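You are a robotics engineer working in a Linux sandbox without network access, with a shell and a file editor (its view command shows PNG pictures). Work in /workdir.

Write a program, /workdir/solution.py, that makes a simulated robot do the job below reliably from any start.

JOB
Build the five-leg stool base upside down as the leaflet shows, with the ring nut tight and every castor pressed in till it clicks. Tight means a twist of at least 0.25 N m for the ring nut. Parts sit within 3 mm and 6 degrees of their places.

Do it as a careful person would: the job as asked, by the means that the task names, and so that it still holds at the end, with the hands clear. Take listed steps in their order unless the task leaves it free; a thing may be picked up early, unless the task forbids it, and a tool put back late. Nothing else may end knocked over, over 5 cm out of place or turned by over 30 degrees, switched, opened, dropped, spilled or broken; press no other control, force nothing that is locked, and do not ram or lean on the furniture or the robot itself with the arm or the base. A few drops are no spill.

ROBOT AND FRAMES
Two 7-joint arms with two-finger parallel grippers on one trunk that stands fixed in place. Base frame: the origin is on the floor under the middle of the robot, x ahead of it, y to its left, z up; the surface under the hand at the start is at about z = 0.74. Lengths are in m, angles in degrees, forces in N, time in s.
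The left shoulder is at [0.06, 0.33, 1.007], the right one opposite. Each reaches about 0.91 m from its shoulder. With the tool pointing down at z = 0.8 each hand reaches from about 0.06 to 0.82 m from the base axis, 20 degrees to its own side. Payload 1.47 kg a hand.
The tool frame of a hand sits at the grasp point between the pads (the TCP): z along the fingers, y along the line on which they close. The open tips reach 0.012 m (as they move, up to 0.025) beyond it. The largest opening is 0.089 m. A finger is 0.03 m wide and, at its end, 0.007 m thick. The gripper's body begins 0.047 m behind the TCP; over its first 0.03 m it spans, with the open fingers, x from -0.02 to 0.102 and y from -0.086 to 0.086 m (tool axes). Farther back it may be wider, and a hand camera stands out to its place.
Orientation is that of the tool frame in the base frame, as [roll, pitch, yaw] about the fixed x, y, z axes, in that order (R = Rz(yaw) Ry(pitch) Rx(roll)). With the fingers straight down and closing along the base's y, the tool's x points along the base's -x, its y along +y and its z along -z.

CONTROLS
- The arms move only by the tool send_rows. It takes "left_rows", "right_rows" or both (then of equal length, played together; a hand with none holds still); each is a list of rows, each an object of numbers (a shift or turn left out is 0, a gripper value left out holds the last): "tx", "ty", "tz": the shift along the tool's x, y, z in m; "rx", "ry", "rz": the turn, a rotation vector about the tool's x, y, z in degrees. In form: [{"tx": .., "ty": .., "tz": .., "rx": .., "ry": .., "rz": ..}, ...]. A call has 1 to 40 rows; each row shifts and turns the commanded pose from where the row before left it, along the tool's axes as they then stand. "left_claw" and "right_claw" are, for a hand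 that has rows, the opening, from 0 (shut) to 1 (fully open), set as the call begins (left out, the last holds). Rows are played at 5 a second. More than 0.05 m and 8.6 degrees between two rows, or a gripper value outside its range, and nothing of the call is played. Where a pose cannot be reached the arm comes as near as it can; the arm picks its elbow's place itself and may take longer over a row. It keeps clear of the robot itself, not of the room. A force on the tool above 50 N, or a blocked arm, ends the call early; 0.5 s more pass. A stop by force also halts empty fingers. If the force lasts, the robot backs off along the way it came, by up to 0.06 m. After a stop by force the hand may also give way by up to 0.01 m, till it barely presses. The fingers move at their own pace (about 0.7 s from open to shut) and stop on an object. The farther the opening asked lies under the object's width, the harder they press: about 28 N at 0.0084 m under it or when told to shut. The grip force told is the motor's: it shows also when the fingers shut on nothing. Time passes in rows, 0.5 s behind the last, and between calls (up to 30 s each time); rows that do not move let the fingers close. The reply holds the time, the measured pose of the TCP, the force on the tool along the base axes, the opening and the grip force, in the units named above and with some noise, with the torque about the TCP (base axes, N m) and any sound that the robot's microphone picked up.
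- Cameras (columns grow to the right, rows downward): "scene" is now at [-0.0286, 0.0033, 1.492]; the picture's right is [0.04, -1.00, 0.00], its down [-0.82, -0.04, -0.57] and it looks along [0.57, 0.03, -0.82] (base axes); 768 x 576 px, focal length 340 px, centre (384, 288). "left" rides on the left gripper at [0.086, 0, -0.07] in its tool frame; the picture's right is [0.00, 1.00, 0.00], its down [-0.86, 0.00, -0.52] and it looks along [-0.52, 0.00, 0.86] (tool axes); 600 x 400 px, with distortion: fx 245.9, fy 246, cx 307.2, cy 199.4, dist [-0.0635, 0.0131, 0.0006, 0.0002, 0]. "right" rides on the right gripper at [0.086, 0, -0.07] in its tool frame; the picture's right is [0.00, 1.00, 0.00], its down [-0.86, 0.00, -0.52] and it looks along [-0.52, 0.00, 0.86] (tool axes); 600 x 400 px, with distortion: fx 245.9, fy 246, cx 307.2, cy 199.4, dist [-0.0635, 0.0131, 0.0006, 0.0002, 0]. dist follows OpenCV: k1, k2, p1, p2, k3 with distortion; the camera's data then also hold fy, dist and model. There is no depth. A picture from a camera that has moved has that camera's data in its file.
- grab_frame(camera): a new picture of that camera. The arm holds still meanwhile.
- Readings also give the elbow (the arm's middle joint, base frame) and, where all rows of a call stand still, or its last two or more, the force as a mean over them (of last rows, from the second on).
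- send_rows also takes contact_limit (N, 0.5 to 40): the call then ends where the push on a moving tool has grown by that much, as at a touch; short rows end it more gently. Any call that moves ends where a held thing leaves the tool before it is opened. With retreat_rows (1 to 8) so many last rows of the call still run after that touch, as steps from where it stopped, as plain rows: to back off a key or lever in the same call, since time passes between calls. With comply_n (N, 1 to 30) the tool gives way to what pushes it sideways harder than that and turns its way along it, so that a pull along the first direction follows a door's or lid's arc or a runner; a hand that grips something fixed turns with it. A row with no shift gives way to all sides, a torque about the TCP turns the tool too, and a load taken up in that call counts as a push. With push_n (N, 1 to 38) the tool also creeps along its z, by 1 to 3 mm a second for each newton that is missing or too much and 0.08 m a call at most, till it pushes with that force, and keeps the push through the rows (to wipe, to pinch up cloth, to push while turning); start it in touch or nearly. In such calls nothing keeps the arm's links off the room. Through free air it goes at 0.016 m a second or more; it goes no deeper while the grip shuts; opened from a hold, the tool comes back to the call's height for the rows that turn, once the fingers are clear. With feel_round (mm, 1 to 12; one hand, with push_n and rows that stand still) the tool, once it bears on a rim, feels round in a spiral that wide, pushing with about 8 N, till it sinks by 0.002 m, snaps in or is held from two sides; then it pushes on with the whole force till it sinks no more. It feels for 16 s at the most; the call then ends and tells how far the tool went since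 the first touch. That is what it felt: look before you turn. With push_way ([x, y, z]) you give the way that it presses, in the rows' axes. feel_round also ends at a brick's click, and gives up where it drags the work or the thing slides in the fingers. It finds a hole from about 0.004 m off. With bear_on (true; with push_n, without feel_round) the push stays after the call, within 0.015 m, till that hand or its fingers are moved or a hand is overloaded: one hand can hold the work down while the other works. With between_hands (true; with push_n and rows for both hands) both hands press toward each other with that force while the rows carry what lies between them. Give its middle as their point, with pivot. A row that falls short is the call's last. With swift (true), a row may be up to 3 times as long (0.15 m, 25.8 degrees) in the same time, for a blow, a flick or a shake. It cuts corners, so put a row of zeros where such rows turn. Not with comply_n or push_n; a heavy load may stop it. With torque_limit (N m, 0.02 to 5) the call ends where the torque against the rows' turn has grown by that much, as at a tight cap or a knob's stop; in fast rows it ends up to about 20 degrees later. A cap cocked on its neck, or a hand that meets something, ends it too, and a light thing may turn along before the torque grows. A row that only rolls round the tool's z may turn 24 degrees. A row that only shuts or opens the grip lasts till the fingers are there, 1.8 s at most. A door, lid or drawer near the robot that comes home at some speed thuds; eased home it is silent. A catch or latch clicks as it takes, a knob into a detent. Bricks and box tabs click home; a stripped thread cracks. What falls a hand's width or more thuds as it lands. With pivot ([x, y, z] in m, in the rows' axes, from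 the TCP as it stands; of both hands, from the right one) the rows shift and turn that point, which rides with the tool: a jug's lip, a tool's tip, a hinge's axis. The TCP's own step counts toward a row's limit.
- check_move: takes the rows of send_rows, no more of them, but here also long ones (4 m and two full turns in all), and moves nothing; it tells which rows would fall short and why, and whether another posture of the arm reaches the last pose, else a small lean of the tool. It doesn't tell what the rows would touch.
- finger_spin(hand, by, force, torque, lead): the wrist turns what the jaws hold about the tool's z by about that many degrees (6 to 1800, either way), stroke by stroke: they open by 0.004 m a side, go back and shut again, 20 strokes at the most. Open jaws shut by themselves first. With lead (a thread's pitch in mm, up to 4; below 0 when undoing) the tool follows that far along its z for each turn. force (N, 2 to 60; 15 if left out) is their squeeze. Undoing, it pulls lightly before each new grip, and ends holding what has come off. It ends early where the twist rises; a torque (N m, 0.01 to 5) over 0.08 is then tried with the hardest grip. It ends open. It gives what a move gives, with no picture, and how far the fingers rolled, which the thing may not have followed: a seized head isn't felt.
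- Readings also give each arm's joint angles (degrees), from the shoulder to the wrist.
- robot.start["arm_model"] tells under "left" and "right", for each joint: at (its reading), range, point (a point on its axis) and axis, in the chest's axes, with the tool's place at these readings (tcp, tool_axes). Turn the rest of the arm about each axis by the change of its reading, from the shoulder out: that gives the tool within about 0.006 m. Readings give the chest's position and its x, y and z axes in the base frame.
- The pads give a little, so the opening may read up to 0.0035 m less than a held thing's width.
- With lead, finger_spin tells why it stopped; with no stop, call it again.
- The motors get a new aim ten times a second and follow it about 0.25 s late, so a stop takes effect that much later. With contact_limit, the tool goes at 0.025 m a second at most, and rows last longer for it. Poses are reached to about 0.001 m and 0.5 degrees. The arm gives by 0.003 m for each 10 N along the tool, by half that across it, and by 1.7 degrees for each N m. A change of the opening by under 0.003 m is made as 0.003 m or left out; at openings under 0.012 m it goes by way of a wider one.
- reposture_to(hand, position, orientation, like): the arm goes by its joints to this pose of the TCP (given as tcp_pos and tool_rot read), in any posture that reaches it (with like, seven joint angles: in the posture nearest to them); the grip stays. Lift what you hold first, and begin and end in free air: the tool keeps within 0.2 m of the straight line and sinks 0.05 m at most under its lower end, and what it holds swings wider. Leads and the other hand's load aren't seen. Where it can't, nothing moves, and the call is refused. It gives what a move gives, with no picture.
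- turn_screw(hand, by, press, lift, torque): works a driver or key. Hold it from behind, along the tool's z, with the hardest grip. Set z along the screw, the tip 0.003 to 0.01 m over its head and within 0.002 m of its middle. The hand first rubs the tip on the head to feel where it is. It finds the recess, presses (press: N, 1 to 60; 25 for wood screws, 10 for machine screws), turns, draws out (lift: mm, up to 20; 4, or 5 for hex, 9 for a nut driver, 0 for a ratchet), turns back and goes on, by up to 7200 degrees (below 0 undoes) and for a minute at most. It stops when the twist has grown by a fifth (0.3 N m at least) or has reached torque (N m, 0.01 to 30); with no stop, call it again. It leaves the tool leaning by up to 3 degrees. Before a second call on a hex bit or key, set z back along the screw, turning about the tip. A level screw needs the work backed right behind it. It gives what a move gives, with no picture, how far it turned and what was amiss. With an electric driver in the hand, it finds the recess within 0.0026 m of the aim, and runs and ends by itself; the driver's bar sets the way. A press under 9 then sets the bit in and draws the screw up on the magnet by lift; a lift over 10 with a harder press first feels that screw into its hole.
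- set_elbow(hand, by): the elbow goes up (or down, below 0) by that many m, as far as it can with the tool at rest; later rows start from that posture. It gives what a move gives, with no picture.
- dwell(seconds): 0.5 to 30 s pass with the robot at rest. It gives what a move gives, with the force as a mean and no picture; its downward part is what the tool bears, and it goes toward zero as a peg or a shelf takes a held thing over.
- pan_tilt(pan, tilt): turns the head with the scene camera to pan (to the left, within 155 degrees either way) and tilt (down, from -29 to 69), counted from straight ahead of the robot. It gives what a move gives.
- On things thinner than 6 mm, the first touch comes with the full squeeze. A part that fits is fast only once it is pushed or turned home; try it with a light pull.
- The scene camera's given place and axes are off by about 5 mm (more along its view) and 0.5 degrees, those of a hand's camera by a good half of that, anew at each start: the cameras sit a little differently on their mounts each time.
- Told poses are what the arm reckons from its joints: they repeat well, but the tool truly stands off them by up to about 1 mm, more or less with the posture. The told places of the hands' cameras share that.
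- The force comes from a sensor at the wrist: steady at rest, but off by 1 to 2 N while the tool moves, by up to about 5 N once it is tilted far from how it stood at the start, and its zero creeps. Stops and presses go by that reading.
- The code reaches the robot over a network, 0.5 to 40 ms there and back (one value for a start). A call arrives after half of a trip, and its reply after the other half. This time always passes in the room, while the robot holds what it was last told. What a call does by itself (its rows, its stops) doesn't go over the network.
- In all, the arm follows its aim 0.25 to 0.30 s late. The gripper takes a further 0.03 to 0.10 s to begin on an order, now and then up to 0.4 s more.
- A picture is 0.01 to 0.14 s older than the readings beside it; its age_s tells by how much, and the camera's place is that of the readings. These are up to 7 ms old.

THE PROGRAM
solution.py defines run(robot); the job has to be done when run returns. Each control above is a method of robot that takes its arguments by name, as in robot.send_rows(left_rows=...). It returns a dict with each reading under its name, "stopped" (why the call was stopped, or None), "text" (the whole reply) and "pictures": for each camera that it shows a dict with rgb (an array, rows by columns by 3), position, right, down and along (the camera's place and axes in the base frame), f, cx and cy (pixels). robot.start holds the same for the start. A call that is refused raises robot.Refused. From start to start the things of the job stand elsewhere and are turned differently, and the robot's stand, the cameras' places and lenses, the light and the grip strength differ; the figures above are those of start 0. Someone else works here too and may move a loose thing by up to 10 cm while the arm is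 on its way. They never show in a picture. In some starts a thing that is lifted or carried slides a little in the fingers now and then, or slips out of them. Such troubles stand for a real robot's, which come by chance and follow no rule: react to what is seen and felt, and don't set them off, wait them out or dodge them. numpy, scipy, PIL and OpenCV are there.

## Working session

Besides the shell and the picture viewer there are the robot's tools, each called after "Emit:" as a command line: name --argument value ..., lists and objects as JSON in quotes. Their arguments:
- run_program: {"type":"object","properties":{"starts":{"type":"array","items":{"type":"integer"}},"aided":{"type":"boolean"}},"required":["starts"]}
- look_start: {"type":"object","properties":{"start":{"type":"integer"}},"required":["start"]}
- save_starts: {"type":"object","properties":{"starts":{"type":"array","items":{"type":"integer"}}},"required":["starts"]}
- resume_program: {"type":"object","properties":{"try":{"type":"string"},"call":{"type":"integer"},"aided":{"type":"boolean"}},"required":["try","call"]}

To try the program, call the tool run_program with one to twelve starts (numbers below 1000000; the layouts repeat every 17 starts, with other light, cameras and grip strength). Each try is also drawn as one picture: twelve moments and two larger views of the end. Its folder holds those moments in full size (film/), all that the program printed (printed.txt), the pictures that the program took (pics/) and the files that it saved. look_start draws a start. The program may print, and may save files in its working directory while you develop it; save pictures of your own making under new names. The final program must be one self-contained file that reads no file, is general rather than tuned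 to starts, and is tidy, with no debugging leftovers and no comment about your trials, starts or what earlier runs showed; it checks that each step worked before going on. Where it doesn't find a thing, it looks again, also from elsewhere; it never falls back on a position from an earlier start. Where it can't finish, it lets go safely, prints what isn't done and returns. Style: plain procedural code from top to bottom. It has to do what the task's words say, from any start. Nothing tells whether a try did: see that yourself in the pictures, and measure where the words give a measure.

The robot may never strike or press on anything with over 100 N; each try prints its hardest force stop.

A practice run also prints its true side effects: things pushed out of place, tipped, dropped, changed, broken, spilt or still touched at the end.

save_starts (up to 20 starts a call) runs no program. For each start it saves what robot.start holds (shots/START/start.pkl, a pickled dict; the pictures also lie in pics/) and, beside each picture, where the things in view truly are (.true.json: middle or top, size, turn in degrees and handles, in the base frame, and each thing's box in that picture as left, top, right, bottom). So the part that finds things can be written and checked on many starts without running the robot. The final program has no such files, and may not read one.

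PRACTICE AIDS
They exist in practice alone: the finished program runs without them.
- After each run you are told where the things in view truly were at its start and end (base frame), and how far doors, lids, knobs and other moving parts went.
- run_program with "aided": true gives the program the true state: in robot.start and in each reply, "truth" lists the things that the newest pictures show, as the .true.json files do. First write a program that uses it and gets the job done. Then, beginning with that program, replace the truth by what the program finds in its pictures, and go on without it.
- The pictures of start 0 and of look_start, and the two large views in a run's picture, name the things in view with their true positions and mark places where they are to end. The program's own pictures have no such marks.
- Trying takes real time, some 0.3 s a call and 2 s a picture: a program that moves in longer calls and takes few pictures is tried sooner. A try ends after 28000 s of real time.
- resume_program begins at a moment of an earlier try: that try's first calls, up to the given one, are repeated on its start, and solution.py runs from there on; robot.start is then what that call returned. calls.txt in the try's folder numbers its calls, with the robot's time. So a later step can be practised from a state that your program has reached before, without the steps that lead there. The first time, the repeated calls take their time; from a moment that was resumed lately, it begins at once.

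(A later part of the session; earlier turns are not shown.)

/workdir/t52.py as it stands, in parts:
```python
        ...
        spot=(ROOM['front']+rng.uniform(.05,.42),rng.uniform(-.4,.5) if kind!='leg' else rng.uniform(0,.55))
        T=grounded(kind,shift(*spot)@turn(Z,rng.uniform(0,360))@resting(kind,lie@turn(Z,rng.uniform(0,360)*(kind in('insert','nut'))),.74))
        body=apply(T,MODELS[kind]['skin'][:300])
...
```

```bash
cd /workdir && sed -i "s/lie@turn(Z,rng.uniform(0,360)\*(kind in('insert','nut')))/lie@turn(Z,rng.uniform(0,360)*0)/" t52.py && export OMP_NUM_THREADS=1; (python t52.py 'runs/028_start186/ck_*fit_insert.pkl' insert 16 1 lying > /tmp/a.txt 2>&1 &) ; python t52.py 'runs/028_start184/ck_*fit_insert.pkl' insert 16 2 lying > /tmp/b.txt 2>&1; sleep 10; cat /tmp/a.txt /tmp/b.txt; cat src/b_arm.py | sed -n 1,185p
```

```text
hub [0.515 0.09  0.74 ] [[0.72, 0.2], [0.47, 0.32], [0.41, -0.12], [0.69, -0.07], [0.28, 0.12]]
lying [0.51, 0.46] [('board2', -1), ('hub0', 100)] z 0.759 rhub 0.35 carry picks 6 fetch 8
lying [0.45, 0.31] [('leg6', 3), ('insert10', 10)] z 0.747 rhub 0.211 fetch picks 0 fetch 2
lying [0.6, -0.15] [('tray1', 1), ('leg8', 79)] z 0.747 rhub 0.262 NONE picks 0 fetch 0
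lying [0.38, 0.47] [('board2', -1), ('hub0', 100)] z 0.759 rhub 0.401 carry picks 4 fetch 8
lying [0.34, 0.08] [('leg9', 10), ('insert13', 52)] z 0.747 rhub 0.159 fetch picks 0 fetch 2
lying [0.63, 0.06] [('leg8', 28), ('hub0', 49)] z 0.747 rhub 0.142 fetch picks 0 fetch 8
lying [0.39, 0.32] [('board2', 23), ('leg6', 52)] z 0.747 rhub 0.249 carry picks 4 fetch 8
lying [0.62, 0.47] [('board2', -1), ('hub0', 100)] z 0.759 rhub 0.374 carry picks 4 fetch 8
lying [0.57, 0.43] [('board2', -1), ('hub0', 100)] z 0.759 rhub 0.358 carry picks 6 fetch 8
lying [0.63, -0.34] [('tray1', -1), ('castor18', 16)] z 0.759 rhub 0.429 NONE picks 0 fetch 0
lying [0.46, -0.11] [('leg7', 16), ('tray1', 33)] z 0.747 rhub 0.192 carry picks 2 fetch 7
lying [0.36, 0.17] [('leg9', 30), ('insert13', 75)] z 0.747 rhub 0.153 carry picks 7 fetch 8
lying [0.56, -0.01] [('leg8', 12), ('hub0', 33)] z 0.747 rhub 0.094 fetch picks 0 fetch 4
lying [0.62, -0.09] [('leg8', 22), ('insert11', 36)] z 0.747 rhub 0.218 carry picks 10 fetch 8
lying [0.69, -0.18] [('tray1', -1), ('leg8', 80)] z 0.759 rhub 0.341 carry picks 7 fetch 8
lying [0.49, -0.07] [('leg7', 17), ('tray1', 75)] z 0.747 rhub 0.176 carry picks 4 fetch 8
hub [0.568 0.1   0.74 ] [[0.64, -0.12], [0.38, -0.04], [0.38, 0.24], [0.8, 0.1], [0.64, 0.32]]
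lying [0.52, -0.13] [('tray1', 20), ('leg5', 91)] z 0.747 rhub 0.219 carry picks 5 fetch 8
lying [0.65, 0.26] [('leg9', 6), ('insert11', 48)] z 0.747 rhub 0.156 NONE picks 0 fetch 0
lying [0.53, 0.19] [('leg7', 20), ('hub0', 26)] z 0.747 rhub 0.101 carry picks 2 fetch 8
lying [0.55, 0.43] [('board2', 1), ('hub0', 100)] z 0.759 rhub 0.328 carry picks 6 fetch 8
lying [0.47, -0.31] [('tray1', -1), ('castor15', 80)] z 0.759 rhub 0.438 carry picks 10 fetch 8
lying [0.76, 0.15] [('leg8', 24), ('insert13', 51)] z 0.747 rhub 0.194 fetch picks 0 fetch 8
lying [0.68, -0.09] [('leg5', 20), ('insert10', 28)] z 0.747 rhub 0.235 carry picks 3 fetch 8
lying [0.76, 0.35] [('board2', 10), ('leg9', 94)] z 0.747 rhub 0.316 fetch picks 0 fetch 6
lying [0.49, -0.24] [('tray1', -1), ('hub0', 100)] z 0.759 rhub 0.33 carry picks 8 fetch 8
lying [0.78, -0.2] [('tray1', -1), ('hub0', 100)] z 0.759 rhub 0.357 carry picks 3 fetch 8
lying [0.44, -0.13] [('tray1', 23), ('leg6', 82)] z 0.747 rhub 0.266 carry picks 8 fetch 8
lying [0.43, -0.13] [('tray1', 26), ('leg6', 86)] z 0.747 rhub 0.281 carry picks 9 fetch 8
lying [0.47, -0.35] [('tray1', -1), ('castor15', 57)] z 0.759 rhub 0.461 fetch picks 0 fetch 4
lying [0.59, -0.13] [('leg5', 19), ('tray1', 19)] z 0.747 rhub 0.218 carry picks 8 fetch 8
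lying [0.76, 0.47] [('board2', -1), ('hub0', 100)] z 0.759 rhub 0.4 fetch picks 0 fetch 8
lying [0.59, 0.32] [('board2', 10), ('leg9', 17)] z 0.747 rhub 0.243 fetch picks 0 fetch 6
# ---------------------------------------------------------------- the arms

FULL_OPENING = 0.0889


def command(name, **arguments):
    """Call the robot and keep its readings and what it heard."""
    try:
        reply = getattr(ROBOT["link"], name)(**arguments)
    except ROBOT["link"].Refused as reason:
        raise Failed(f"the robot turned down a move ({reason})") from reason
    ROBOT["heard"] += "".join(line for line in reply["text"].splitlines() if line.startswith("heard"))
    if "left_tcp_pos" in reply:
        ROBOT["now"] = reply
    return reply


def clicked():
    """Whether a castor was heard to snap in, and not to pop out again."""
    return ROBOT["heard"].rfind("snap") > ROBOT["heard"].rfind("pop")


def reading(hand, name):
    return np.array(ROBOT["now"][hand + "_" + name], float)


def tool(hand):
    rotation = Rotation.from_euler("xyz", reading(hand, "tool_rot"), degrees=True)
    return pose(rotation.as_matrix(), reading(hand, "tcp_pos"))


def joints(hand):
    return np.radians(reading(hand, "joint angles"))


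def opening(hand):
    return float(reading(hand, "gripper_width"))


def other(hand):
    return HANDS[hand == "left"]


def shoulder(hand):
    return ROBOT["arm"][hand]["point"][0]


def learn_arms(start):
    chest = pose(np.array(start["chest axes"]).T, start["chest position"])
    for hand in HANDS:
        model = start["arm_model"][hand]
        axes = Rotation.from_matrix(np.array(model["tool_axes"]).T).as_matrix()
        ROBOT["arm"][hand] = {
            "at": np.radians(model["at"]),
            "range": np.radians(model["range"]),
            "point": apply(chest, np.array(model["point"])),
            "axis": unit(np.array(model["axis"]) @ chest[:3, :3].T),
            "tool": chest @ pose(axes, model["tcp"]),
            "side": 1 if hand == "right" else -1,
        }


def forward(hand, postures):
    """Tool poses, joint points and joint axes for a stack of postures."""
    arm = ROBOT["arm"][hand]
    chain = np.tile(np.eye(4), (len(postures), 1, 1))
    points, axes = [], []
    for j, (point, axis) in enumerate(zip(arm["point"], arm["axis"])):
        points.append(chain[:, :3, :3] @ point + chain[:, :3, 3])
        axes.append(chain[:, :3, :3] @ axis)
        angle = (postures[:, j] - arm["at"][j])[:, None, None]
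        cross = np.cross(np.eye(3), axis)
        step = np.tile(np.eye(4), (len(postures), 1, 1))
        step[:, :3, :3] += np.sin(angle) * cross + (1 - np.cos(angle)) * (cross @ cross)
        step[:, :3, 3] = point - step[:, :3, :3] @ point
        chain = chain @ step
    return chain @ arm["tool"], np.stack(points, 1), np.stack(axes, 1)


def settle_joints(hand, targets, postures):
    """Bring postures to the target tool poses with the third joint kept as it is; tells which got there."""
    postures, live = postures.copy(), np.arange(len(postures))
    for _ in range(16):
        tools, points, axes = forward(hand, postures[live])
        miss = Rotation.from_matrix(targets[live, :3, :3] @ tools[:, :3, :3].transpose(0, 2, 1))
        error = np.hstack([targets[live, :3, 3] - tools[:, :3, 3], 0.3 * miss.as_rotvec()])
        rates = np.concatenate([np.cross(axes, tools[:, None, :3, 3] - points), 0.3 * axes], 2)
        rates[:, 2] = 0
        normal = rates.transpose(0, 2, 1) @ rates + 1e-4 * np.eye(6)
        step = (rates @ np.linalg.solve(normal, error[..., None]))[..., 0]
        postures[live] += step / np.maximum(1, np.abs(step).max(1, keepdims=True) / 0.5)
        postures[:, 3] = np.clip(postures[:, 3], 0.4, np.pi)
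        live = live[length(error) > 1e-3]
        if len(live) == 0:
            break
    postures[:, ::2] = (postures[:, ::2] + np.pi) % (2 * np.pi) - np.pi
    return postures, ~np.isin(np.arange(len(postures)), live)


def arm_balls(hand, postures):
    """Balls that cover the arm from the shoulder to the hand: centres and radii."""
    tools, points, axes = forward(hand, postures)
    axes = axes * ROBOT["arm"][hand]["side"]
    root, elbow, wrist = points[:, 0], points[:, 3], points[:, 4]
    tcp, out, along = tools[:, :3, 3], tools[:, :3, 0], tools[:, :3, 2]
    balls = [
        (root + 0.075 * axes[:, 1], 0.06),
        (root + 0.06 * axes[:, 1] + 0.1 * axes[:, 2], 0.06),
        (root + 0.19 * axes[:, 2], 0.055),
        (elbow, 0.06),
        (elbow - 0.075 * axes[:, 3], 0.055),
        (wrist - 0.25 * axes[:, 4] - 0.05 * axes[:, 3], 0.055),
        (wrist - 0.17 * axes[:, 4], 0.05),
        (wrist - 0.08 * axes[:, 4] - 0.015 * axes[:, 5], 0.055),
        (wrist - 0.02 * axes[:, 5], 0.055),
        (wrist + 0.02 * axes[:, 5], 0.05),
        (tcp - 0.255 * along, 0.05),
        (tcp - 0.19 * along, 0.048),
        (tcp - 0.125 * along, 0.052),
        (tcp - 0.07 * along + 0.08 * out, 0.03),
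    ]
    return np.stack([ball[0] for ball in balls], 1), np.array([ball[1] for ball in balls])


def room_gap(points):
    """Distance of points from the table, the walls and the leaflet."""
    x, y, z = np.moveaxis(points, -1, 0)
    behind, aside, _ = np.moveaxis(apply(inverse(ROOM["leaflet"]), points), -1, 0)
    leaflet = np.maximum.reduce([-behind, np.abs(aside) - 0.215, z - ROOM["table"] - 0.28])
    return np.minimum.reduce([z - ROOM["table"], y - ROOM["wall"], ROOM["front"] + 0.72 - x, leaflet])


def arm_gap(hand, postures, beside=None):
    """Least distance of the arm from the room and, given its posture, from the other arm."""
    centres, radii = arm_balls(hand, postures)
    gap = (room_gap(centres) - radii).min(1)
    if beside is not None:
        others, sizes = arm_balls(other(hand), beside[None])
        between = length(centres[:, :, None] - others) - radii[:, None] - sizes
        gap = np.minimum(gap, between.min((1, 2)) - 0.01)
    return gap


def strain(hand, postures, beside=None):
    """How awkward postures are: near a joint's end, stretched, folded or close to the room."""
    low, high = ROBOT["arm"][hand]["range"].T
    spare = np.degrees(np.minimum(postures - low, high - postures)).min(1)
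    angles = np.degrees(postures)
    gap = arm_gap(hand, postures, beside)
    cost = (np.maximum(0, 35 - spare) / 20) ** 2
    cost += (np.maximum(0, 55 - angles[:, 3]) / 20) ** 2
    cost += (np.maximum(0, 25 - np.abs(angles[:, 5])) / 25) ** 2
    cost += (np.maximum(0, 0.06 - gap) / 0.03) ** 2
    cost += (angles[:, 2] / 70) ** 2 + (angles[:, 4] / 150) ** 2
    return np.where((spare > 9) & (gap > 0.015) & (angles[:, 3] > 33), cost, np.inf)


def postures_for(hand, targets, beside=None, near=None, then=None):
    """The easiest posture for each target tool pose, and its strain (inf: out of reach).

    With then, each posture must also lead on smoothly to that tool pose.
    """
    side = ROBOT["arm"][hand]["side"]
    wrists = targets[:, :3, 3] - 0.247 * targets[:, :3, 2] - shoulder(hand)
    best, least = np.zeros((len(targets), 7)), np.full(len(targets), np.inf)
    for seeds in ([(0, 0)], [(0, 85), (0, -85), (35, 0), (-35, 0), (70, 0), (-70, 0)]):
        which = np.repeat(np.flatnonzero((least > 0.6) & (length(wrists) < 0.76)), len(seeds))
        if len(which) == 0:
            break
        postures = np.resize(np.radians([[0, 10, swing, 90, roll, 70, 0] for swing, roll in seeds]), (len(which), 7))
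        postures[:, 0] = side * np.arctan2(wrists[which, 1], wrists[which, 0]) - 0.7 * postures[:, 2]
        rest = forward(hand, postures)[0][:, :3, :3].transpose(0, 2, 1) @ targets[which, :3, :3]
        postures[:, 6] = side * np.arctan2(rest[:, 1, 0] - rest[:, 0, 1], rest[:, 0, 0] + rest[:, 1, 1])
        postures, reached = settle_joints(hand, targets[which], postures)
        cost = np.where(reached, strain(hand, postures, beside), np.inf)
        if then is not None:
            onward, reached = settle_joints(hand, then[which], postures)
            reached &= np.abs(onward - postures).max(1) < 0.8
            cost = np.where(reached, np.maximum(cost, strain(hand, onward, beside)), np.inf)
        if near is not None:
            cost += np.abs(postures - near).max(1) / 5
        for k in np.argsort(cost)[::-1]:
            if cost[k] < least[which[k]]:
                best[which[k]], least[which[k]] = postures[k], cost[k]
    return best, least
```

```bash
cd /workdir; for d in runs/02[0-8]_* runs/031_*; do if grep -q "Stopped" $d/printed.txt 2>/dev/null; then echo "$d: $(grep Stopped $d/printed.txt | cut -c1-90) | $(grep Trouble $d/printed.txt | tail -3 | tr '\n' ' ' | cut -c1-200)"; fi; done; ls -d runs/02[0-8]_* runs/031_* | wc -l; cat runs/02[0-8]_*/printed.txt runs/031_*/printed.txt | grep Trouble | sort | uniq -c | sort -rn | head -40
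```

```text
runs/031_start193: Stopped: the insert could not be fitted. Not done: fit insert, fit castor, fit castor, fit | Trouble: the insert is out of reach. Trouble: the insert is out of reach. Trouble: the insert is out of reach. 
100
     56 Trouble: the insert is out of reach.
     16 Trouble: there is no place for the castor.
     15 Trouble: the castor did not click.
     14 Trouble: the right arm was stopped on its way.
     13 Trouble: the left hand met something.
     12 Trouble: the leg was not gripped well.
     12 Trouble: the leg did not go in.
     10 Trouble: the insert does not lie in its place.
     10 Trouble: the castor is not to be found.
     10 Trouble: the castor cannot be brought to its place.
      8 Trouble: the right hand met something.
      8 Trouble: the insert was not gripped well.
      8 Trouble: the castor is not where it was.
      7 Trouble: the castor is out of reach.
      7 Trouble: the castor did not go in.
      7 Trouble: a leg is not where it was.
      5 Trouble: the leg is not where it was.
      5 Trouble: the leg did not come up with the hand.
      5 Trouble: the insert could not be fitted.
      5 Trouble: the castor has slid in the fingers.
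      4 Trouble: the left arm was stopped on its way.
      4 Trouble: the castor did not come up with the hand.
      3 Trouble: the leg slipped out.
      3 Trouble: the insert did not go in.
      3 Trouble: the hub slipped out.
      3 Trouble: the hub did not come up with the hand.
      3 Trouble: a insert is not to be found.
      2 Trouble: the plate did not come up with the hand.
      2 Trouble: the nut is not where it was.
      2 Trouble: the insert has slid in the fingers.
      2 Trouble: the insert does not show in its socket.
      2 Trouble: the castor was not gripped well.
      1 Trouble: the nut was not gripped well.
      1 Trouble: the leg does not lie in its place.
      1 Trouble: the insert is not where it was.
      1 Trouble: the insert did not come up with the hand.
      1 Trouble: the hub was not gripped well.
      1 Trouble: the castor is not in its socket.
      1 Trouble: the castor does not show in the right hand.
      1 Trouble: the castor did not turn.
```

```bash
cd /workdir; cat src/e_sight.py | sed -n 1,110p
```

```text
# ---------------------------------------------------------------- pictures

PIXEL_SHIFT = np.array([-0.5, 0.55])
CLOSE_UP = (12, 6, 3, 2.5)


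def tip_reach(width):
    """How far the fingertips stand beyond the TCP at this opening."""
    return np.sqrt(0.055 ** 2 - (0.0355 - (FULL_OPENING - width) / 2) ** 2) - 0.030


def hand_boxes(width):
    """Boxes (middles and half sizes, tool frame) that cover the fingers, the body and the camera."""
    half, tip = width / 2, tip_reach(width)
    spans = []
    for side in (1, -1):
        for x, inner, outer, back, front in ((0.015, half, half + 0.007, tip - 0.022, tip),
                                             (0.015, half, half + 0.012, tip - 0.047, tip - 0.022),
                                             (0.016, half, half + 0.04, tip - 0.075, tip - 0.047),
                                             (0.018, 0.02, 0.055 + half / 2, -0.1, tip - 0.075)):
            spans.append([(-x, x), sorted((side * inner, side * outer)), (back, front)])
    spans.append([(-0.022, 0.022), (-0.03, 0.03), (-0.09, -0.047)])
    spans.append([(-0.04, 0.04), (-0.05, 0.05), (-0.17, -0.077)])
    spans.append([(0.062, 0.104), (-0.02, 0.02), (-0.11, -0.047)])
    spans = np.array(spans)
    return spans.mean(2), (spans[..., 1] - spans[..., 0]) / 2


def camera_of(view):
    """The camera's true pose: the told one, put right by what was learnt of its mount."""
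    return view["told"] @ ROBOT["mount"][view["camera"]]


def make_view(camera, picture):
    axes = np.array([picture["right"], picture["down"], picture["along"]]).T
    told = pose(Rotation.from_matrix(axes).as_matrix(), picture["position"])
    smooth = cv2.GaussianBlur(picture["rgb"].astype(np.float32), (0, 0), 0.7)
    slopes = [np.rint(cv2.Sobel(smooth, cv2.CV_32F, dx, 1 - dx, scale=2)).astype(np.int16) for dx in (1, 0)]
    return {
        "camera": camera, "told": told, "rgb": picture["rgb"], "slopes": slopes,
        "grain": float(np.median(np.abs(slopes[0]))) / 16 + 0.25,
        "focus": np.array([picture["f"], picture.get("fy", picture["f"])]),
        "centre": np.array([picture["cx"], picture["cy"]]) + PIXEL_SHIFT,
        "lens": [float(value) for value in picture.get("dist", np.zeros(5))],
        "hands": {hand: (tool(hand), opening(hand), joints(hand)) for hand in HANDS},
        "load": [{"kind": part["kind"], "pose": tool(hand) @ part["in_hand"]}
                 for hand, part in ROBOT["held"].items() if hand == camera],
    }


def pixels(view, points):
    """Where points, given in the camera's frame, show in its picture."""
    depth = np.maximum(points[..., 2], 1e-3)
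    x, y = np.clip(points[..., 0] / depth, -2, 2), np.clip(points[..., 1] / depth, -2, 2)
    k1, k2, p1, p2, k3 = view["lens"]
    r2 = x * x + y * y
    gain = 1 + r2 * (k1 + r2 * (k2 + r2 * k3))
    bent = np.stack([x * gain + 2 * p1 * x * y + p2 * (r2 + 2 * x * x),
                     y * gain + p1 * (r2 + 2 * y * y) + 2 * p2 * x * y], -1)
    return bent * view["focus"] + view["centre"]


def in_picture(view, spots, margin=3):
    rows, columns = view["rgb"].shape[:2]
    return ((spots > margin) & (spots < np.array([columns, rows]) - 1 - margin)).all(-1)


def sample(image, spots):
    """The image's values at a two-dimensional array of pixel places."""
    return cv2.remap(image, spots.astype(np.float32), None, cv2.INTER_LINEAR, borderMode=cv2.BORDER_REPLICATE)


def behind_hands(view, points, margin=0.0015):
    """Which points (base frame) are hidden from the camera by a hand or an arm."""
    eye = camera_of(view)[:3, 3]
    hidden = np.zeros(len(points), bool)
    for hand, (frame, width, posture) in view["hands"].items():
        middles, halves = hand_boxes(width)
        if hand == view["camera"]:
            middles, halves = middles[:-1], halves[:-1]
        else:
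            centres, radii = arm_balls(hand, posture[None])
            rays = points - eye
            share = np.clip((centres[0] - eye) @ rays.T / (rays * rays).sum(1), 0, 1)
            hidden |= (length(eye + share[..., None] * rays - centres[0][:, None]) < radii[:, None] + 0.01).any(0)
        start = apply(inverse(frame), eye[None])
        rays = apply(inverse(frame), points) - start + 1e-9
        ends = [(middles[:, None] + side * (halves[:, None] + margin) - start) / rays for side in (1, -1)]
        enter, leave = np.minimum(*ends).max(2), np.maximum(*ends).min(2)
        hidden |= ((enter < leave) & (enter < 1) & (leave > 0)).any(0)
    return hidden


RAY_STEPS = np.concatenate([np.arange(0.001, 0.012, 0.0012), np.geomspace(0.013, 0.16, 26)])[:, None, None]


def behind_parts(eye, points, parts):
    """Which points (base frame) are hidden from eye by these parts."""
    hidden = np.zeros(len(points), bool)
    if len(points):
        trail = points + RAY_STEPS * unit(eye - points)
        low, high = trail.min((0, 1)), trail.max((0, 1))
        for part in parts:
            model = MODELS[part["kind"]]
            skin = apply(part["pose"], model["skin"][:80])
            if (skin.max(0) > low - 0.01).all() and (skin.min(0) < high + 0.01).all():
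                hidden |= (distance_to(model, apply(inverse(part["pose"]), trail)) < 0).any(0)
    return hidden
```

```bash
cd /workdir && grep -c "out of reach" runs/02[0-8]_*/printed.txt runs/031_*/printed.txt | grep -v ":0"; for f in $(grep -l "insert is out of reach" runs/02[0-8]_*/printed.txt); do d=$(dirname $f); echo == $d; grep -E "found insert|fit insert|FAILED" $d/dev.txt 2>/dev/null | tail -5 | cut -c1-160; done; cat src/c_shapes.py | sed -n 1,115p | head -5; sed -n 110,225p src/e_sight.py
```

```text
runs/020_start48/printed.txt:5
runs/021_start59/printed.txt:7
runs/021_start66/printed.txt:6
runs/027_start161/printed.txt:40
runs/031_start193/printed.txt:5
== runs/020_start48
[793 t1175] FAILED make_room the insert is out of reach
[793 t1175] FAILED fit_insert the insert is out of reach
[847 t1267]     found insert 0.31 [73.5, -328.3, -7.6, 60.3, 54.4, -76.7] False
[847 t1267] FAILED make_room the insert is out of reach
[847 t1267] FAILED fit_insert the insert is out of reach
== runs/021_start66
[689 t1064] FAILED fit_insert the insert is out of reach
[708 t1102]     fit insert 3 0.59 [-0.0, -0.0, -1.0] 
[708 t1102]     found insert 0.59 [-0.0, 0.1, 0.2, -0.2, -0.1, 0.0] None
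[708 t1102] FAILED make_room the insert is out of reach
[708 t1102] FAILED fit_insert the insert is out of reach
== runs/027_start161
[2279 t3549] FAILED fit_insert the insert is out of reach
[2301 t3589]     fit insert 3 0.41 [-0.1, 0.0, -1.0] 
[2301 t3589]     found insert 0.41 [5.7, 1.8, -0.8, -3.7, 12.2, -0.2] False
[2301 t3589] FAILED make_room the insert is out of reach
[2301 t3589] FAILED fit_insert the insert is out of reach
# ---------------------------------------------------------------- solid models (sizes in mm)

def drum(paint, radius, low, high, bore=0.0, top=None, arc=(0, 360), at=np.eye(4), density=1.0):
    """A round piece about z, tapering to the radius top; a piece without paint is a cut."""
    top = radius if top is None else top

def seen_edges(view, kind, seen_at, others):
    """The visible edge points (part's frame) of a part that stands at seen_at in the camera's frame."""
    camera = camera_of(view)
    model, frame = MODELS[kind], camera @ seen_at
    points, tangents, outward = outline(model, inverse(seen_at)[:3, 3])
    local = apply(seen_at, points)
    keep = in_picture(view, pixels(view, local)) & (local[:, 2] > 0.03)
    keep &= np.abs(np.sum(unit(local) * (tangents @ seen_at[:3, :3].T), 1)) < 0.94
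    keep &= distance_to(model, points) < 1.2 * model["cell"]
    lifted = apply(frame, points + 0.9 * model["cell"] * outward)
    keep[keep] = ~behind_hands(view, apply(frame, points[keep]))
    keep[keep] = ~behind_parts(camera[:3, 3], lifted[keep], [{"kind": kind, "pose": frame}, *view["load"], *others])
    return points[keep], tangents[keep]


def find_edges(view, spots, normals, reach):
    """Along each normal: where the picture has edges (pixels from the spot) and how clear they are."""
    step = 0.5 if reach < 6 else 1.0
    offsets = np.arange(-reach - step, reach + 1.5 * step, step)
    sideways = normals[:, ::-1] * [1, -1]
    trail = spots[:, None] + offsets[:, None] * normals[:, None]
    dx, dy = (sum(sample(slope, trail + aside * sideways[:, None]) for aside in (-1.3, 0, 1.3)) / 48
              for slope in view["slopes"])
    across = length(dx * normals[:, None, None, 0] + dy * normals[:, None, None, 1]) / np.sqrt(3)
    along = length(dx * sideways[:, None, None, 0] + dy * sideways[:, None, None, 1]) / np.sqrt(3)
    before, here, after = across[:, :-2], across[:, 1:-1], across[:, 2:]
    peak = (here > before) & (here >= after)
    places = offsets[1:-1] + step * 0.5 * (after - before) / np.maximum(2 * here - before - after, 1e-6) * peak
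    clear = np.maximum(0, here - 1.2 * along[:, 1:-1] - 1.3 * view["grain"])
    return places, peak * clear / (clear + 2.5)


def align(sightings, place, spread, reaches):
    """Fit models' edges to pictures.

    A sighting is (view, kind, parts that may hide it); place(values) gives, for each sighting, the
    part's pose in the camera's frame; spread is how far each value is expected to be from zero.
    Returns the values and, for each sighting, how many edge points are borne out and how many should show.
    """
    values = np.zeros(len(spread))
    for reach in reaches:
        poses = place(values)
        trials = np.array([place(values + 1e-5 * change) for change in np.eye(len(values))])
        rates, places, clear, owners = [], [], [], []
        for k, (view, kind, others) in enumerate(sightings):
            points, tangents = seen_edges(view, kind, poses[k], others)
            if len(points) == 0:
                continue
            spots = pixels(view, apply(poses[k], points))
            normals = unit(pixels(view, apply(poses[k], points + 1e-4 * tangents)) - spots)[:, ::-1] * [1, -1]
            rates.append(((pixels(view, apply(trials[:, k], points)) - spots) * normals).sum(2).T / 1e-5)
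            found = find_edges(view, spots, normals, reach)
            places.append(found[0])
            clear.append(found[1])
            owners += [k] * len(points)
        if not rates:
            return values, np.zeros(len(sightings)), np.zeros(len(sightings))
        rates, places, clear = np.vstack(rates) * spread, np.vstack(places), np.vstack(clear)
        change = np.zeros(len(values))
        for blur in np.geomspace(reach / 2, max(0.6, reach / 8), 10):
            pull = clear * np.exp(-0.5 * ((places - (rates @ change)[:, None]) / blur) ** 2)
            total = pull.sum(1)
            weight = total / (total + 0.2)
            goal = (pull * places).sum(1) / (total + 1e-9)
            weighted = rates.T * weight / 2.0
            change = np.linalg.solve(weighted @ rates + np.eye(len(values)), weighted @ goal - values / spread)
        values = values + change * spread
    return values, np.bincount(owners, weight, len(sightings)), np.bincount(owners, None, len(sightings))


def in_si(spread):
    """Shifts in mm and turns in degrees, as metres and radians."""
    return np.array(spread) * ([0.001] * 3 + [np.pi / 180] * 3)


def refit(part, views, spread, reaches=(8, 4, 2.5), others=(), axes=None, riders=()):
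    """A part's pose fitted to pictures, with the share of its edge points that they bear out.

    The spread is in mm and degrees, along axes or else the base's. Riders are parts that move along,
    each with the play that it has in its own frame; they are fitted too.
    """
    group, middle = [part] + [rider for rider, _ in riders], pose(axes, middle_of(part))
    cameras = np.array([inverse(camera_of(view)) for view in views]).reshape(-1, 1, 4, 4)
    members = inverse(middle) @ np.array([member["pose"] for member in group])

    def poses_at(values):
        plays = nudge(np.vstack([np.zeros(6), values[6:].reshape(-1, 6)]))
        return middle @ nudge(values[:6]) @ members @ plays

    sightings = [(view, member["kind"], without([*group, *others], member)) for view in views for member in group]
    spreads = in_si([spread] + [play for _, play in riders]).ravel()
    values, *counts = align(sightings, lambda values: (cameras @ poses_at(values)).reshape(-1, 4, 4), spreads, reaches)
    borne, due = np.reshape(counts, (2, -1, len(group))).sum(1)
    fits = [{"kind": member["kind"], "pose": frame, "share": good / max(count, 50), "proof": good - 0.3 * count}
            for member, frame, good, count in zip(group, poses_at(values), borne, due)]
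    return {**fits[0], "riders": fits[1:]}


def calibrate(views, hub):
    """Learn how a camera sits on its mount from its pictures of the hub; False where they don't agree."""
    camera, points = views[0]["camera"], MODELS["hub"]["skin"][:60]
    fits = [refit(hub, [view], (5, 5, 5, 1, 1, 3), CLOSE_UP) for view in views]
    seen = [pixels(view, apply(inverse(camera_of(view)) @ fit["pose"], points)) for view, fit in zip(views, fits)]
    spread = in_si([(3, 3, 3, 0.35, 0.35, 0.35), (3, 3, 0.3, 0.02, 0.02, 2)]).ravel()

    def misses(values):
        mount, slide = nudge(values.reshape(2, 6))
        spots = [pixels(view, apply(inverse(view["told"] @ mount) @ hub["pose"] @ slide, points)) for view in views]
        return np.append(np.subtract(spots, seen) / 2, values / spread)

    result = optimize.least_squares(misses, np.zeros(12), x_scale=spread)
    if min(fit["share"] for fit in fits) < 0.3 or result.fun[:-12].std() > 0.5:
        return False
    ROBOT["mount"][camera] = nudge(result.x[:6])
    return True
```

```bash
cd /workdir && grep -n -m1 -B45 "out of reach" runs/027_start161/dev.txt | cut -c1-200; ls runs/027_start161/ck_* | head -30; echo; grep -n -m1 -B30 "out of reach" runs/021_start66/dev.txt | cut -c1-200
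```

```text
379-[790 t1241]        right {'contact_limit': 3} F [0.2, -0.6, 0.1] w 54.2 z 776.2 Tz 0.01 stopped in row 14 (right hand): the force on the tool changed by as much as was asked; the commanded pose no
380-[792 t1244] HUNT castor real 2665 cpu 264
381-[804 t1257]     fit castor 4 0.55 [0.0, 1.0, 0.0] 
382-[804 t1257]     found castor 0.55 [0.5, 0.1, -0.4, 0.9, 0.2, -0.2] None
383-[804 t1257]   grip right castor [635.0, -234.4, 763.6] [0.0, 1.0, 0.0] carry cost 1.0 lean 44 w 54
384-[808 t1282]     see castor True [0.61] [0.4, 0.3, 1.3, 0.1, -0.2, 0.1]
385-[810 t1286]        right {'contact_limit': 5} F [0.1, -0.6, 0.5] w 65.5 z 772.7 Tz -0.01 
386-[811 t1288]     gripped True w 54.2
387-[814 t1291]     REFUSED reposture_to the robot turned down a move (it found no way there; nothing moved)
388-[816 t1296]   line_up leg [755.9, -144.6, 764.0] lean 45 cost 6.2
389-[818 t1297]     held castor [0.68] 0.68 [-2.2, 1.9, -0.3, -0.1, -0.1, 0.4] w 54.2
390-[818 t1297]     see leg True [0.5] [-1.2, 2.4, 0.0, -0.0, -0.0, 0.4]
391-[821 t1299]     held castor [0.67] 0.67 [-1.9, 1.9, -0.5, -0.1, -0.0, 0.4] w 54.2
392-[821 t1299]     see leg True [0.52] [0.5, 0.0, -0.0, -0.0, 0.0, -0.2]
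393-[824 t1301]     held castor [0.67] 0.67 [-2.0, 1.3, -0.6, -0.2, -0.1, 0.3] w 54.2
394-[824 t1301]     see leg True [0.58] [0.3, 0.2, 0.0, -0.0, 0.0, -0.2]
395-[827 t1303]     held castor [0.69] 0.69 [-1.9, 1.4, -0.6, -0.1, -0.1, 0.3] w 54.2
396-[827 t1303]     see leg True [0.57] [0.1, 0.5, -0.0, -0.0, 0.0, -0.1]
397-[827 t1303]     offset [-0.0, -0.5, 59.6]
398-[829 t1307]        right {'contact_limit': 5, 'comply_n': 2} F [-1.6, -0.5, 4.1] w 54.2 z 829.6 Tz -0.03 
399-[829 t1307]     lowered [-0.4, 0.7, 1.5]
400-[833 t1311] SWIVEL castor real 2774 cpu 282
401-[833 t1311]   grip right castor [755.6, -141.5, 765.5] [0.0, 0.0, 1.0] fit cost 0.5 lean 30 w 48
402-[838 t1319]     see castor True [0.53] [-1.2, -1.7, -0.0, -0.0, -0.0, -0.2]
403-[840 t1323]        right {'contact_limit': 5} F [0.7, -0.9, -0.1] w 60.5 z 833.7 Tz 0.1 
404-[841 t1324]     gripped True w 48.4
405-[842 t1327] FAILED swivel the castor did not turn
406-[842 t1327] FAILED fit_castor the castor did not turn
407-[842 t1327] RECOVER castor real 2796 cpu 282
408-[843 t1329]       dwell right {'seconds': 1} F [0.7, -0.9, 0.4] w 48.4 z 833.9 Tz 0.07 
409-[844 t1332]        right {'contact_limit': 7} F [0.8, -0.8, -0.6] w 48.4 z 883.2 Tz 0.05 
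410-[844 t1332] FIND_STOOL real 2803 cpu 282
411-[854 t1347]     see hub True [0.62] [1.0, -0.9, -0.1, -0.0, -0.0, -0.4]
412-[856 t1354]   put [618.0, -232.0, 744.0] [-0.8, 0.0, 0.7] lean 19 cost 0.0 
413-[858 t1355]     held castor [0.5] 0.5 [2.7, -0.6, 0.1, 0.8, 0.2, 0.4] w 48.4
414-[860 t1360]        right {'contact_limit': 3} F [0.5, -0.8, 0.6] w 48.0 z 782.6 Tz -0.02 stopped in row 14 (right hand): the force on the tool changed by as much as was asked; the commanded pose n
415-[862 t1362] HUNT castor real 2860 cpu 284
416-[874 t1374]     fit castor 4 0.52 [-0.8, 0.0, 0.6] 
417-[874 t1374]     found castor 0.52 [0.6, 0.3, -0.1, -2.5, 0.0, 0.9] None
418-[874 t1374] FIT_CASTOR castor real 2884 cpu 288
419-[874 t1374] HUNT insert real 2884 cpu 288
420-[885 t1395]     fit insert 3 0.76 [-0.0, -0.0, 1.0] 
421-[885 t1395]     found insert 0.42 [-1.3, 5.6, 56.9, 175.0, -11.9, 5.0] False
422-[885 t1395] FIT_INSERT insert real 2914 cpu 289
423-[885 t1395] MAKE_ROOM insert real 2922 cpu 297
424:[885 t1395] FAILED make_room the insert is out of reach
runs/027_start161/ck_0075set_hub.pkl
runs/027_start161/ck_0093fit_leg.pkl
runs/027_start161/ck_0117fit_leg.pkl
runs/027_start161/ck_0140fit_leg.pkl
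runs/027_start161/ck_0160fit_leg.pkl
runs/027_start161/ck_0187fit_leg.pkl
runs/027_start161/ck_0213fit_plate.pkl
runs/027_start161/ck_0237start_nut.pkl
runs/027_start161/ck_0257screw_nut.pkl
runs/027_start161/ck_0301straighten_legs.pkl
runs/027_start161/ck_0337fit_insert.pkl
runs/027_start161/ck_0368fit_insert.pkl
runs/027_start161/ck_0392fit_insert.pkl
runs/027_start161/ck_0416fit_insert.pkl
runs/027_start161/ck_0439fit_insert.pkl
runs/027_start161/ck_0467fit_castor.pkl
runs/027_start161/ck_0566fit_castor.pkl
runs/027_start161/ck_0590fit_castor.pkl
runs/027_start161/ck_0661fit_castor.pkl
runs/027_start161/ck_0726fit_castor.pkl
runs/027_start161/ck_0737fit_insert.pkl
runs/027_start161/ck_0764fit_castor.pkl
runs/027_start161/ck_0874fit_castor.pkl
runs/027_start161/ck_0885fit_insert.pkl
runs/027_start161/ck_0907fit_insert.pkl
runs/027_start161/ck_0969fit_insert.pkl
runs/027_start161/ck_0989fit_insert.pkl
runs/027_start161/ck_1011fit_insert.pkl
runs/027_start161/ck_1073fit_insert.pkl
runs/027_start161/ck_1093fit_insert.pkl

227-[472 t768]     see insert True [0.63] [1.0, 0.6, 0.0, -0.0, -0.0, -0.0]
228-[472 t768]     see castor True [0.53] [0.3, -1.4, 0.0, 0.0, -0.0, 0.4]
229-[474 t772]        right {'contact_limit': 5} F [-0.7, -0.6, 0.8] w 34.4 z 799.2 Tz -0.03 stopped in row 3 (right hand): the force on the tool changed by as much as was asked; the commanded pose no
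230-[475 t773]     gripped True w 23.7
231-[478 t779]   line_up leg [782.3, -118.9, 764.4] lean 15 cost 0.0
232-[480 t780]     held insert [0.46] 0.46 [-0.5, -0.9, -2.0, 0.0, 0.5, 0.0] w 23.7
233-[480 t780]     see leg True [0.58] [-2.3, 3.3, 0.0, 0.0, -0.0, 0.2]
234-[483 t782]     held insert [0.53] 0.53 [-0.2, -0.6, -2.1, -0.2, 0.8, -0.0] w 23.7
235-[483 t782]     see leg True [0.58] [-0.3, -0.4, 0.0, 0.0, 0.0, 0.1]
236-[483 t782]     offset [0.1, -0.2, 23.3]
237-[484 t784]        right {'contact_limit': 5, 'comply_n': 2} F [-0.2, -0.5, 0.2] w 23.7 z 809.2 Tz -0.02 
238-[484 t784]     lowered [0.3, 0.0, -0.6]
239-[488 t787]     height insert 4.6 [0.52, 0.51, 0.5] 0.69
240-[492 t795]        right {'contact_limit': 8} F [-0.4, -0.6, 0.9] w 13.7 z 814.4 Tz -0.02 stopped in row 13 (right hand): the force on the tool changed by as much as was asked; the commanded pose n
241-[493 t796]     tamp insert 0.9
242-[493 t796] FIT_INSERT insert real 1786 cpu 175
243-[493 t796]   grip right insert [507.2, -362.9, 751.9] [-0.0, -0.0, 1.0] fit cost 0.0 lean 0 w 23
244-[497 t802]     see insert True [0.6] [-0.3, -0.0, 0.0, 0.0, -0.0, 0.0]
245-[497 t802]     see castor True [0.41] [0.9, 0.9, 0.0, -0.0, -0.0, 1.0]
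246-[499 t806]        right {'contact_limit': 5} F [-0.1, -0.5, 0.3] w 35.5 z 798.4 Tz -0.03 
247-[500 t808] FAILED fit_insert the insert was not gripped well
248-[500 t808] RECOVER insert real 1803 cpu 176
249-[502 t811] FIND_STOOL real 1807 cpu 176
250-[512 t822]     see hub True [0.65] [0.1, 0.0, -0.1, 0.0, -0.0, -0.0]
251-[512 t822] HUNT insert real 1828 cpu 177
252-[522 t838]       POSTURE off by 8 right [-4.1, 1.4, 0.0, 128.8, 6.5, 49.1, -84.1] [4.2, 1.6, -8.3, 128.7, 7.0, 49.1, -84.3]
253-[524 t839]     fit insert 3 0.05 [-0.2, -0.0, 1.0] 
254-[524 t839]     found insert 0.56 [10.1, 90.5, 30.9, -0.5, 180.0, 2.0] False
255-[524 t839] FIT_INSERT insert real 1854 cpu 178
256-[524 t839] MAKE_ROOM insert real 1872 cpu 186
257:[524 t839] FAILED make_room the insert is out of reach
```

```bash
cd /workdir && grep -n -m1 -B30 "out of reach" runs/020_start48/dev.txt | cut -c1-200; cat runs/029_start179/solution.py; wc -l runs/031_start193/calls.txt; head -3 runs/031_start193/calls.txt
```

```text
200-[498 t804]     held insert [np.float64(0.47)] 0.47 [-0.9, 0.1, -2.2, -0.3, 0.2, -0.1] w 23.8
201-[498 t804]     see leg True [np.float64(0.54)] [-2.5, 0.5, 0.0, 0.0, -0.0, -0.1]
202-[501 t806]     held insert [np.float64(0.49)] 0.49 [-0.8, -0.0, -2.7, -0.3, 0.3, -0.1] w 23.8
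203-[501 t806]     see leg True [np.float64(0.58)] [-0.0, 0.4, -0.0, -0.0, -0.0, -0.0]
204-[504 t808]     held insert [np.float64(0.5)] 0.5 [-0.6, -0.1, -2.7, -0.1, 0.2, -0.0] w 23.8
205-[504 t808]     see leg True [np.float64(0.6)] [-0.1, 0.1, -0.0, -0.0, -0.0, -0.0]
206-[504 t808]     offset [-0.3, -0.3, 23.3]
207-[505 t810]        left {'contact_limit': 5, 'comply_n': 2} F [-0.7, -1.4, 1.3] w 23.8 z 807.0 Tz 0.06 
208-[505 t810]     lowered [0.2, 0.7, -0.5]
209-[509 t814]     height insert 5.6 [np.float64(0.55), np.float64(0.54), np.float64(0.52)] 0.7
210-[509 t814] FAILED fit_insert the insert does not lie in its place
211-[509 t814] RECOVER insert real 1105 cpu 119
212-[511 t816] FIND_STOOL real 1109 cpu 119
213-[520 t826]     see hub True [np.float64(0.64)] [0.2, 0.0, -0.0, 0.0, -0.0, -0.1]
214-[520 t826] HUNT insert real 1123 cpu 120
215-[531 t840]     found insert 0.78 [-0.4, 0.6, -20.1, 0.0, -0.2, -0.0] True
216-[531 t840] FIT_INSERT insert real 1141 cpu 120
217-[531 t840]   grip left insert [798.4, 100.4, 740.0] [0.0, 0.0, 1.0] fit cost 0.2 lean 15 w 23
218-[535 t844]     see insert False [np.float64(0.31)] [0.0, 0.0, 0.0, 0.0, 0.0, 0.0]
219-[535 t844] FAILED fit_insert the insert is not where it was
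220-[535 t844] RECOVER insert real 1148 cpu 121
221-[537 t847] FIND_STOOL real 1151 cpu 121
222-[546 t857]     see hub True [np.float64(0.66)] [0.0, -0.2, -0.0, 0.0, -0.0, 0.0]
223-[546 t857] HUNT insert real 1168 cpu 122
224-[556 t869]     found insert 0.76 [-0.2, 0.3, 0.0, 0.0, 0.0, -0.0] True
225-[556 t869] LOOK_AGAIN real 1185 cpu 122
226-[569 t883]       POSTURE off by 13 left [12.4, -2.7, 0.0, 121.0, 8.8, 42.9, -23.1] [-1.0, -2.7, 13.3, 120.8, 9.7, 43.3, -23.6]
227-[595 t908]     found insert 0.32 [172.3, -163.6, 15.6, 83.4, -85.8, 103.8] False
228-[595 t908] FIT_INSERT insert real 1247 cpu 129
229-[595 t908] MAKE_ROOM insert real 1257 cpu 136
230:[595 t908] FAILED make_room the insert is out of reach
SRC='/workdir/src'
exec(open('/workdir/dev_common.py').read())
def run(robot):
    restore(robot, sorted(glob.glob('/workdir/runs/028_start179/ck_*'))[-1])
    hub, nut = parts_of("hub")[0], parts_of("nut")[0]
    find_stool(); crooked_legs(hub)
    def told():
        look('scene'); t={x['name']:x for x in DEV['truth']}
        return [(n, t[n]['yaw'], t[n]['centre'][2]) for n in ('ring nut','slotted hub') if n in t]
    print(told())
    hand = nearer_hand(nut["pose"][:3, 3])
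    legs = [leg for leg in parts_of("leg") if leg["pose"][1, 0] * ROBOT["arm"][hand]["side"] > 0.2]
    for p in parts_of('castor','insert'): p['ghost']=True
    helper = steady(legs, 2.2, [other(hand)], 0.125)
    depth = GRASPS["nut"][0]["pose"][2, 3]
    heading = heading_of(hub["pose"][:3, 3] - shoulder(hand)) + 60
    start = lambda rise: downward((*hub["pose"][:2, 3], nut["pose"][2, 3] + depth + rise), heading)
    set_opening(hand, 0.07); go(hand, start(0.06), start(0)); close_in(hand, start(0))
    h0=heading_of(tool(hand)[:3,0])
    for k in range(22):
        play(hand, [{"rz": 0.5}] + [{}] * 4)
        tz=reading(hand,'wrist_torque')[2]
        print(k, round(heading_of(tool(hand)[:3,0])-h0,2), tz, told())
        if tz>1.0: break
885 runs/031_start193/calls.txt
1 3.2 s reposture_to
2 6.8 s reposture_to
3 8.1 s reposture_to
```

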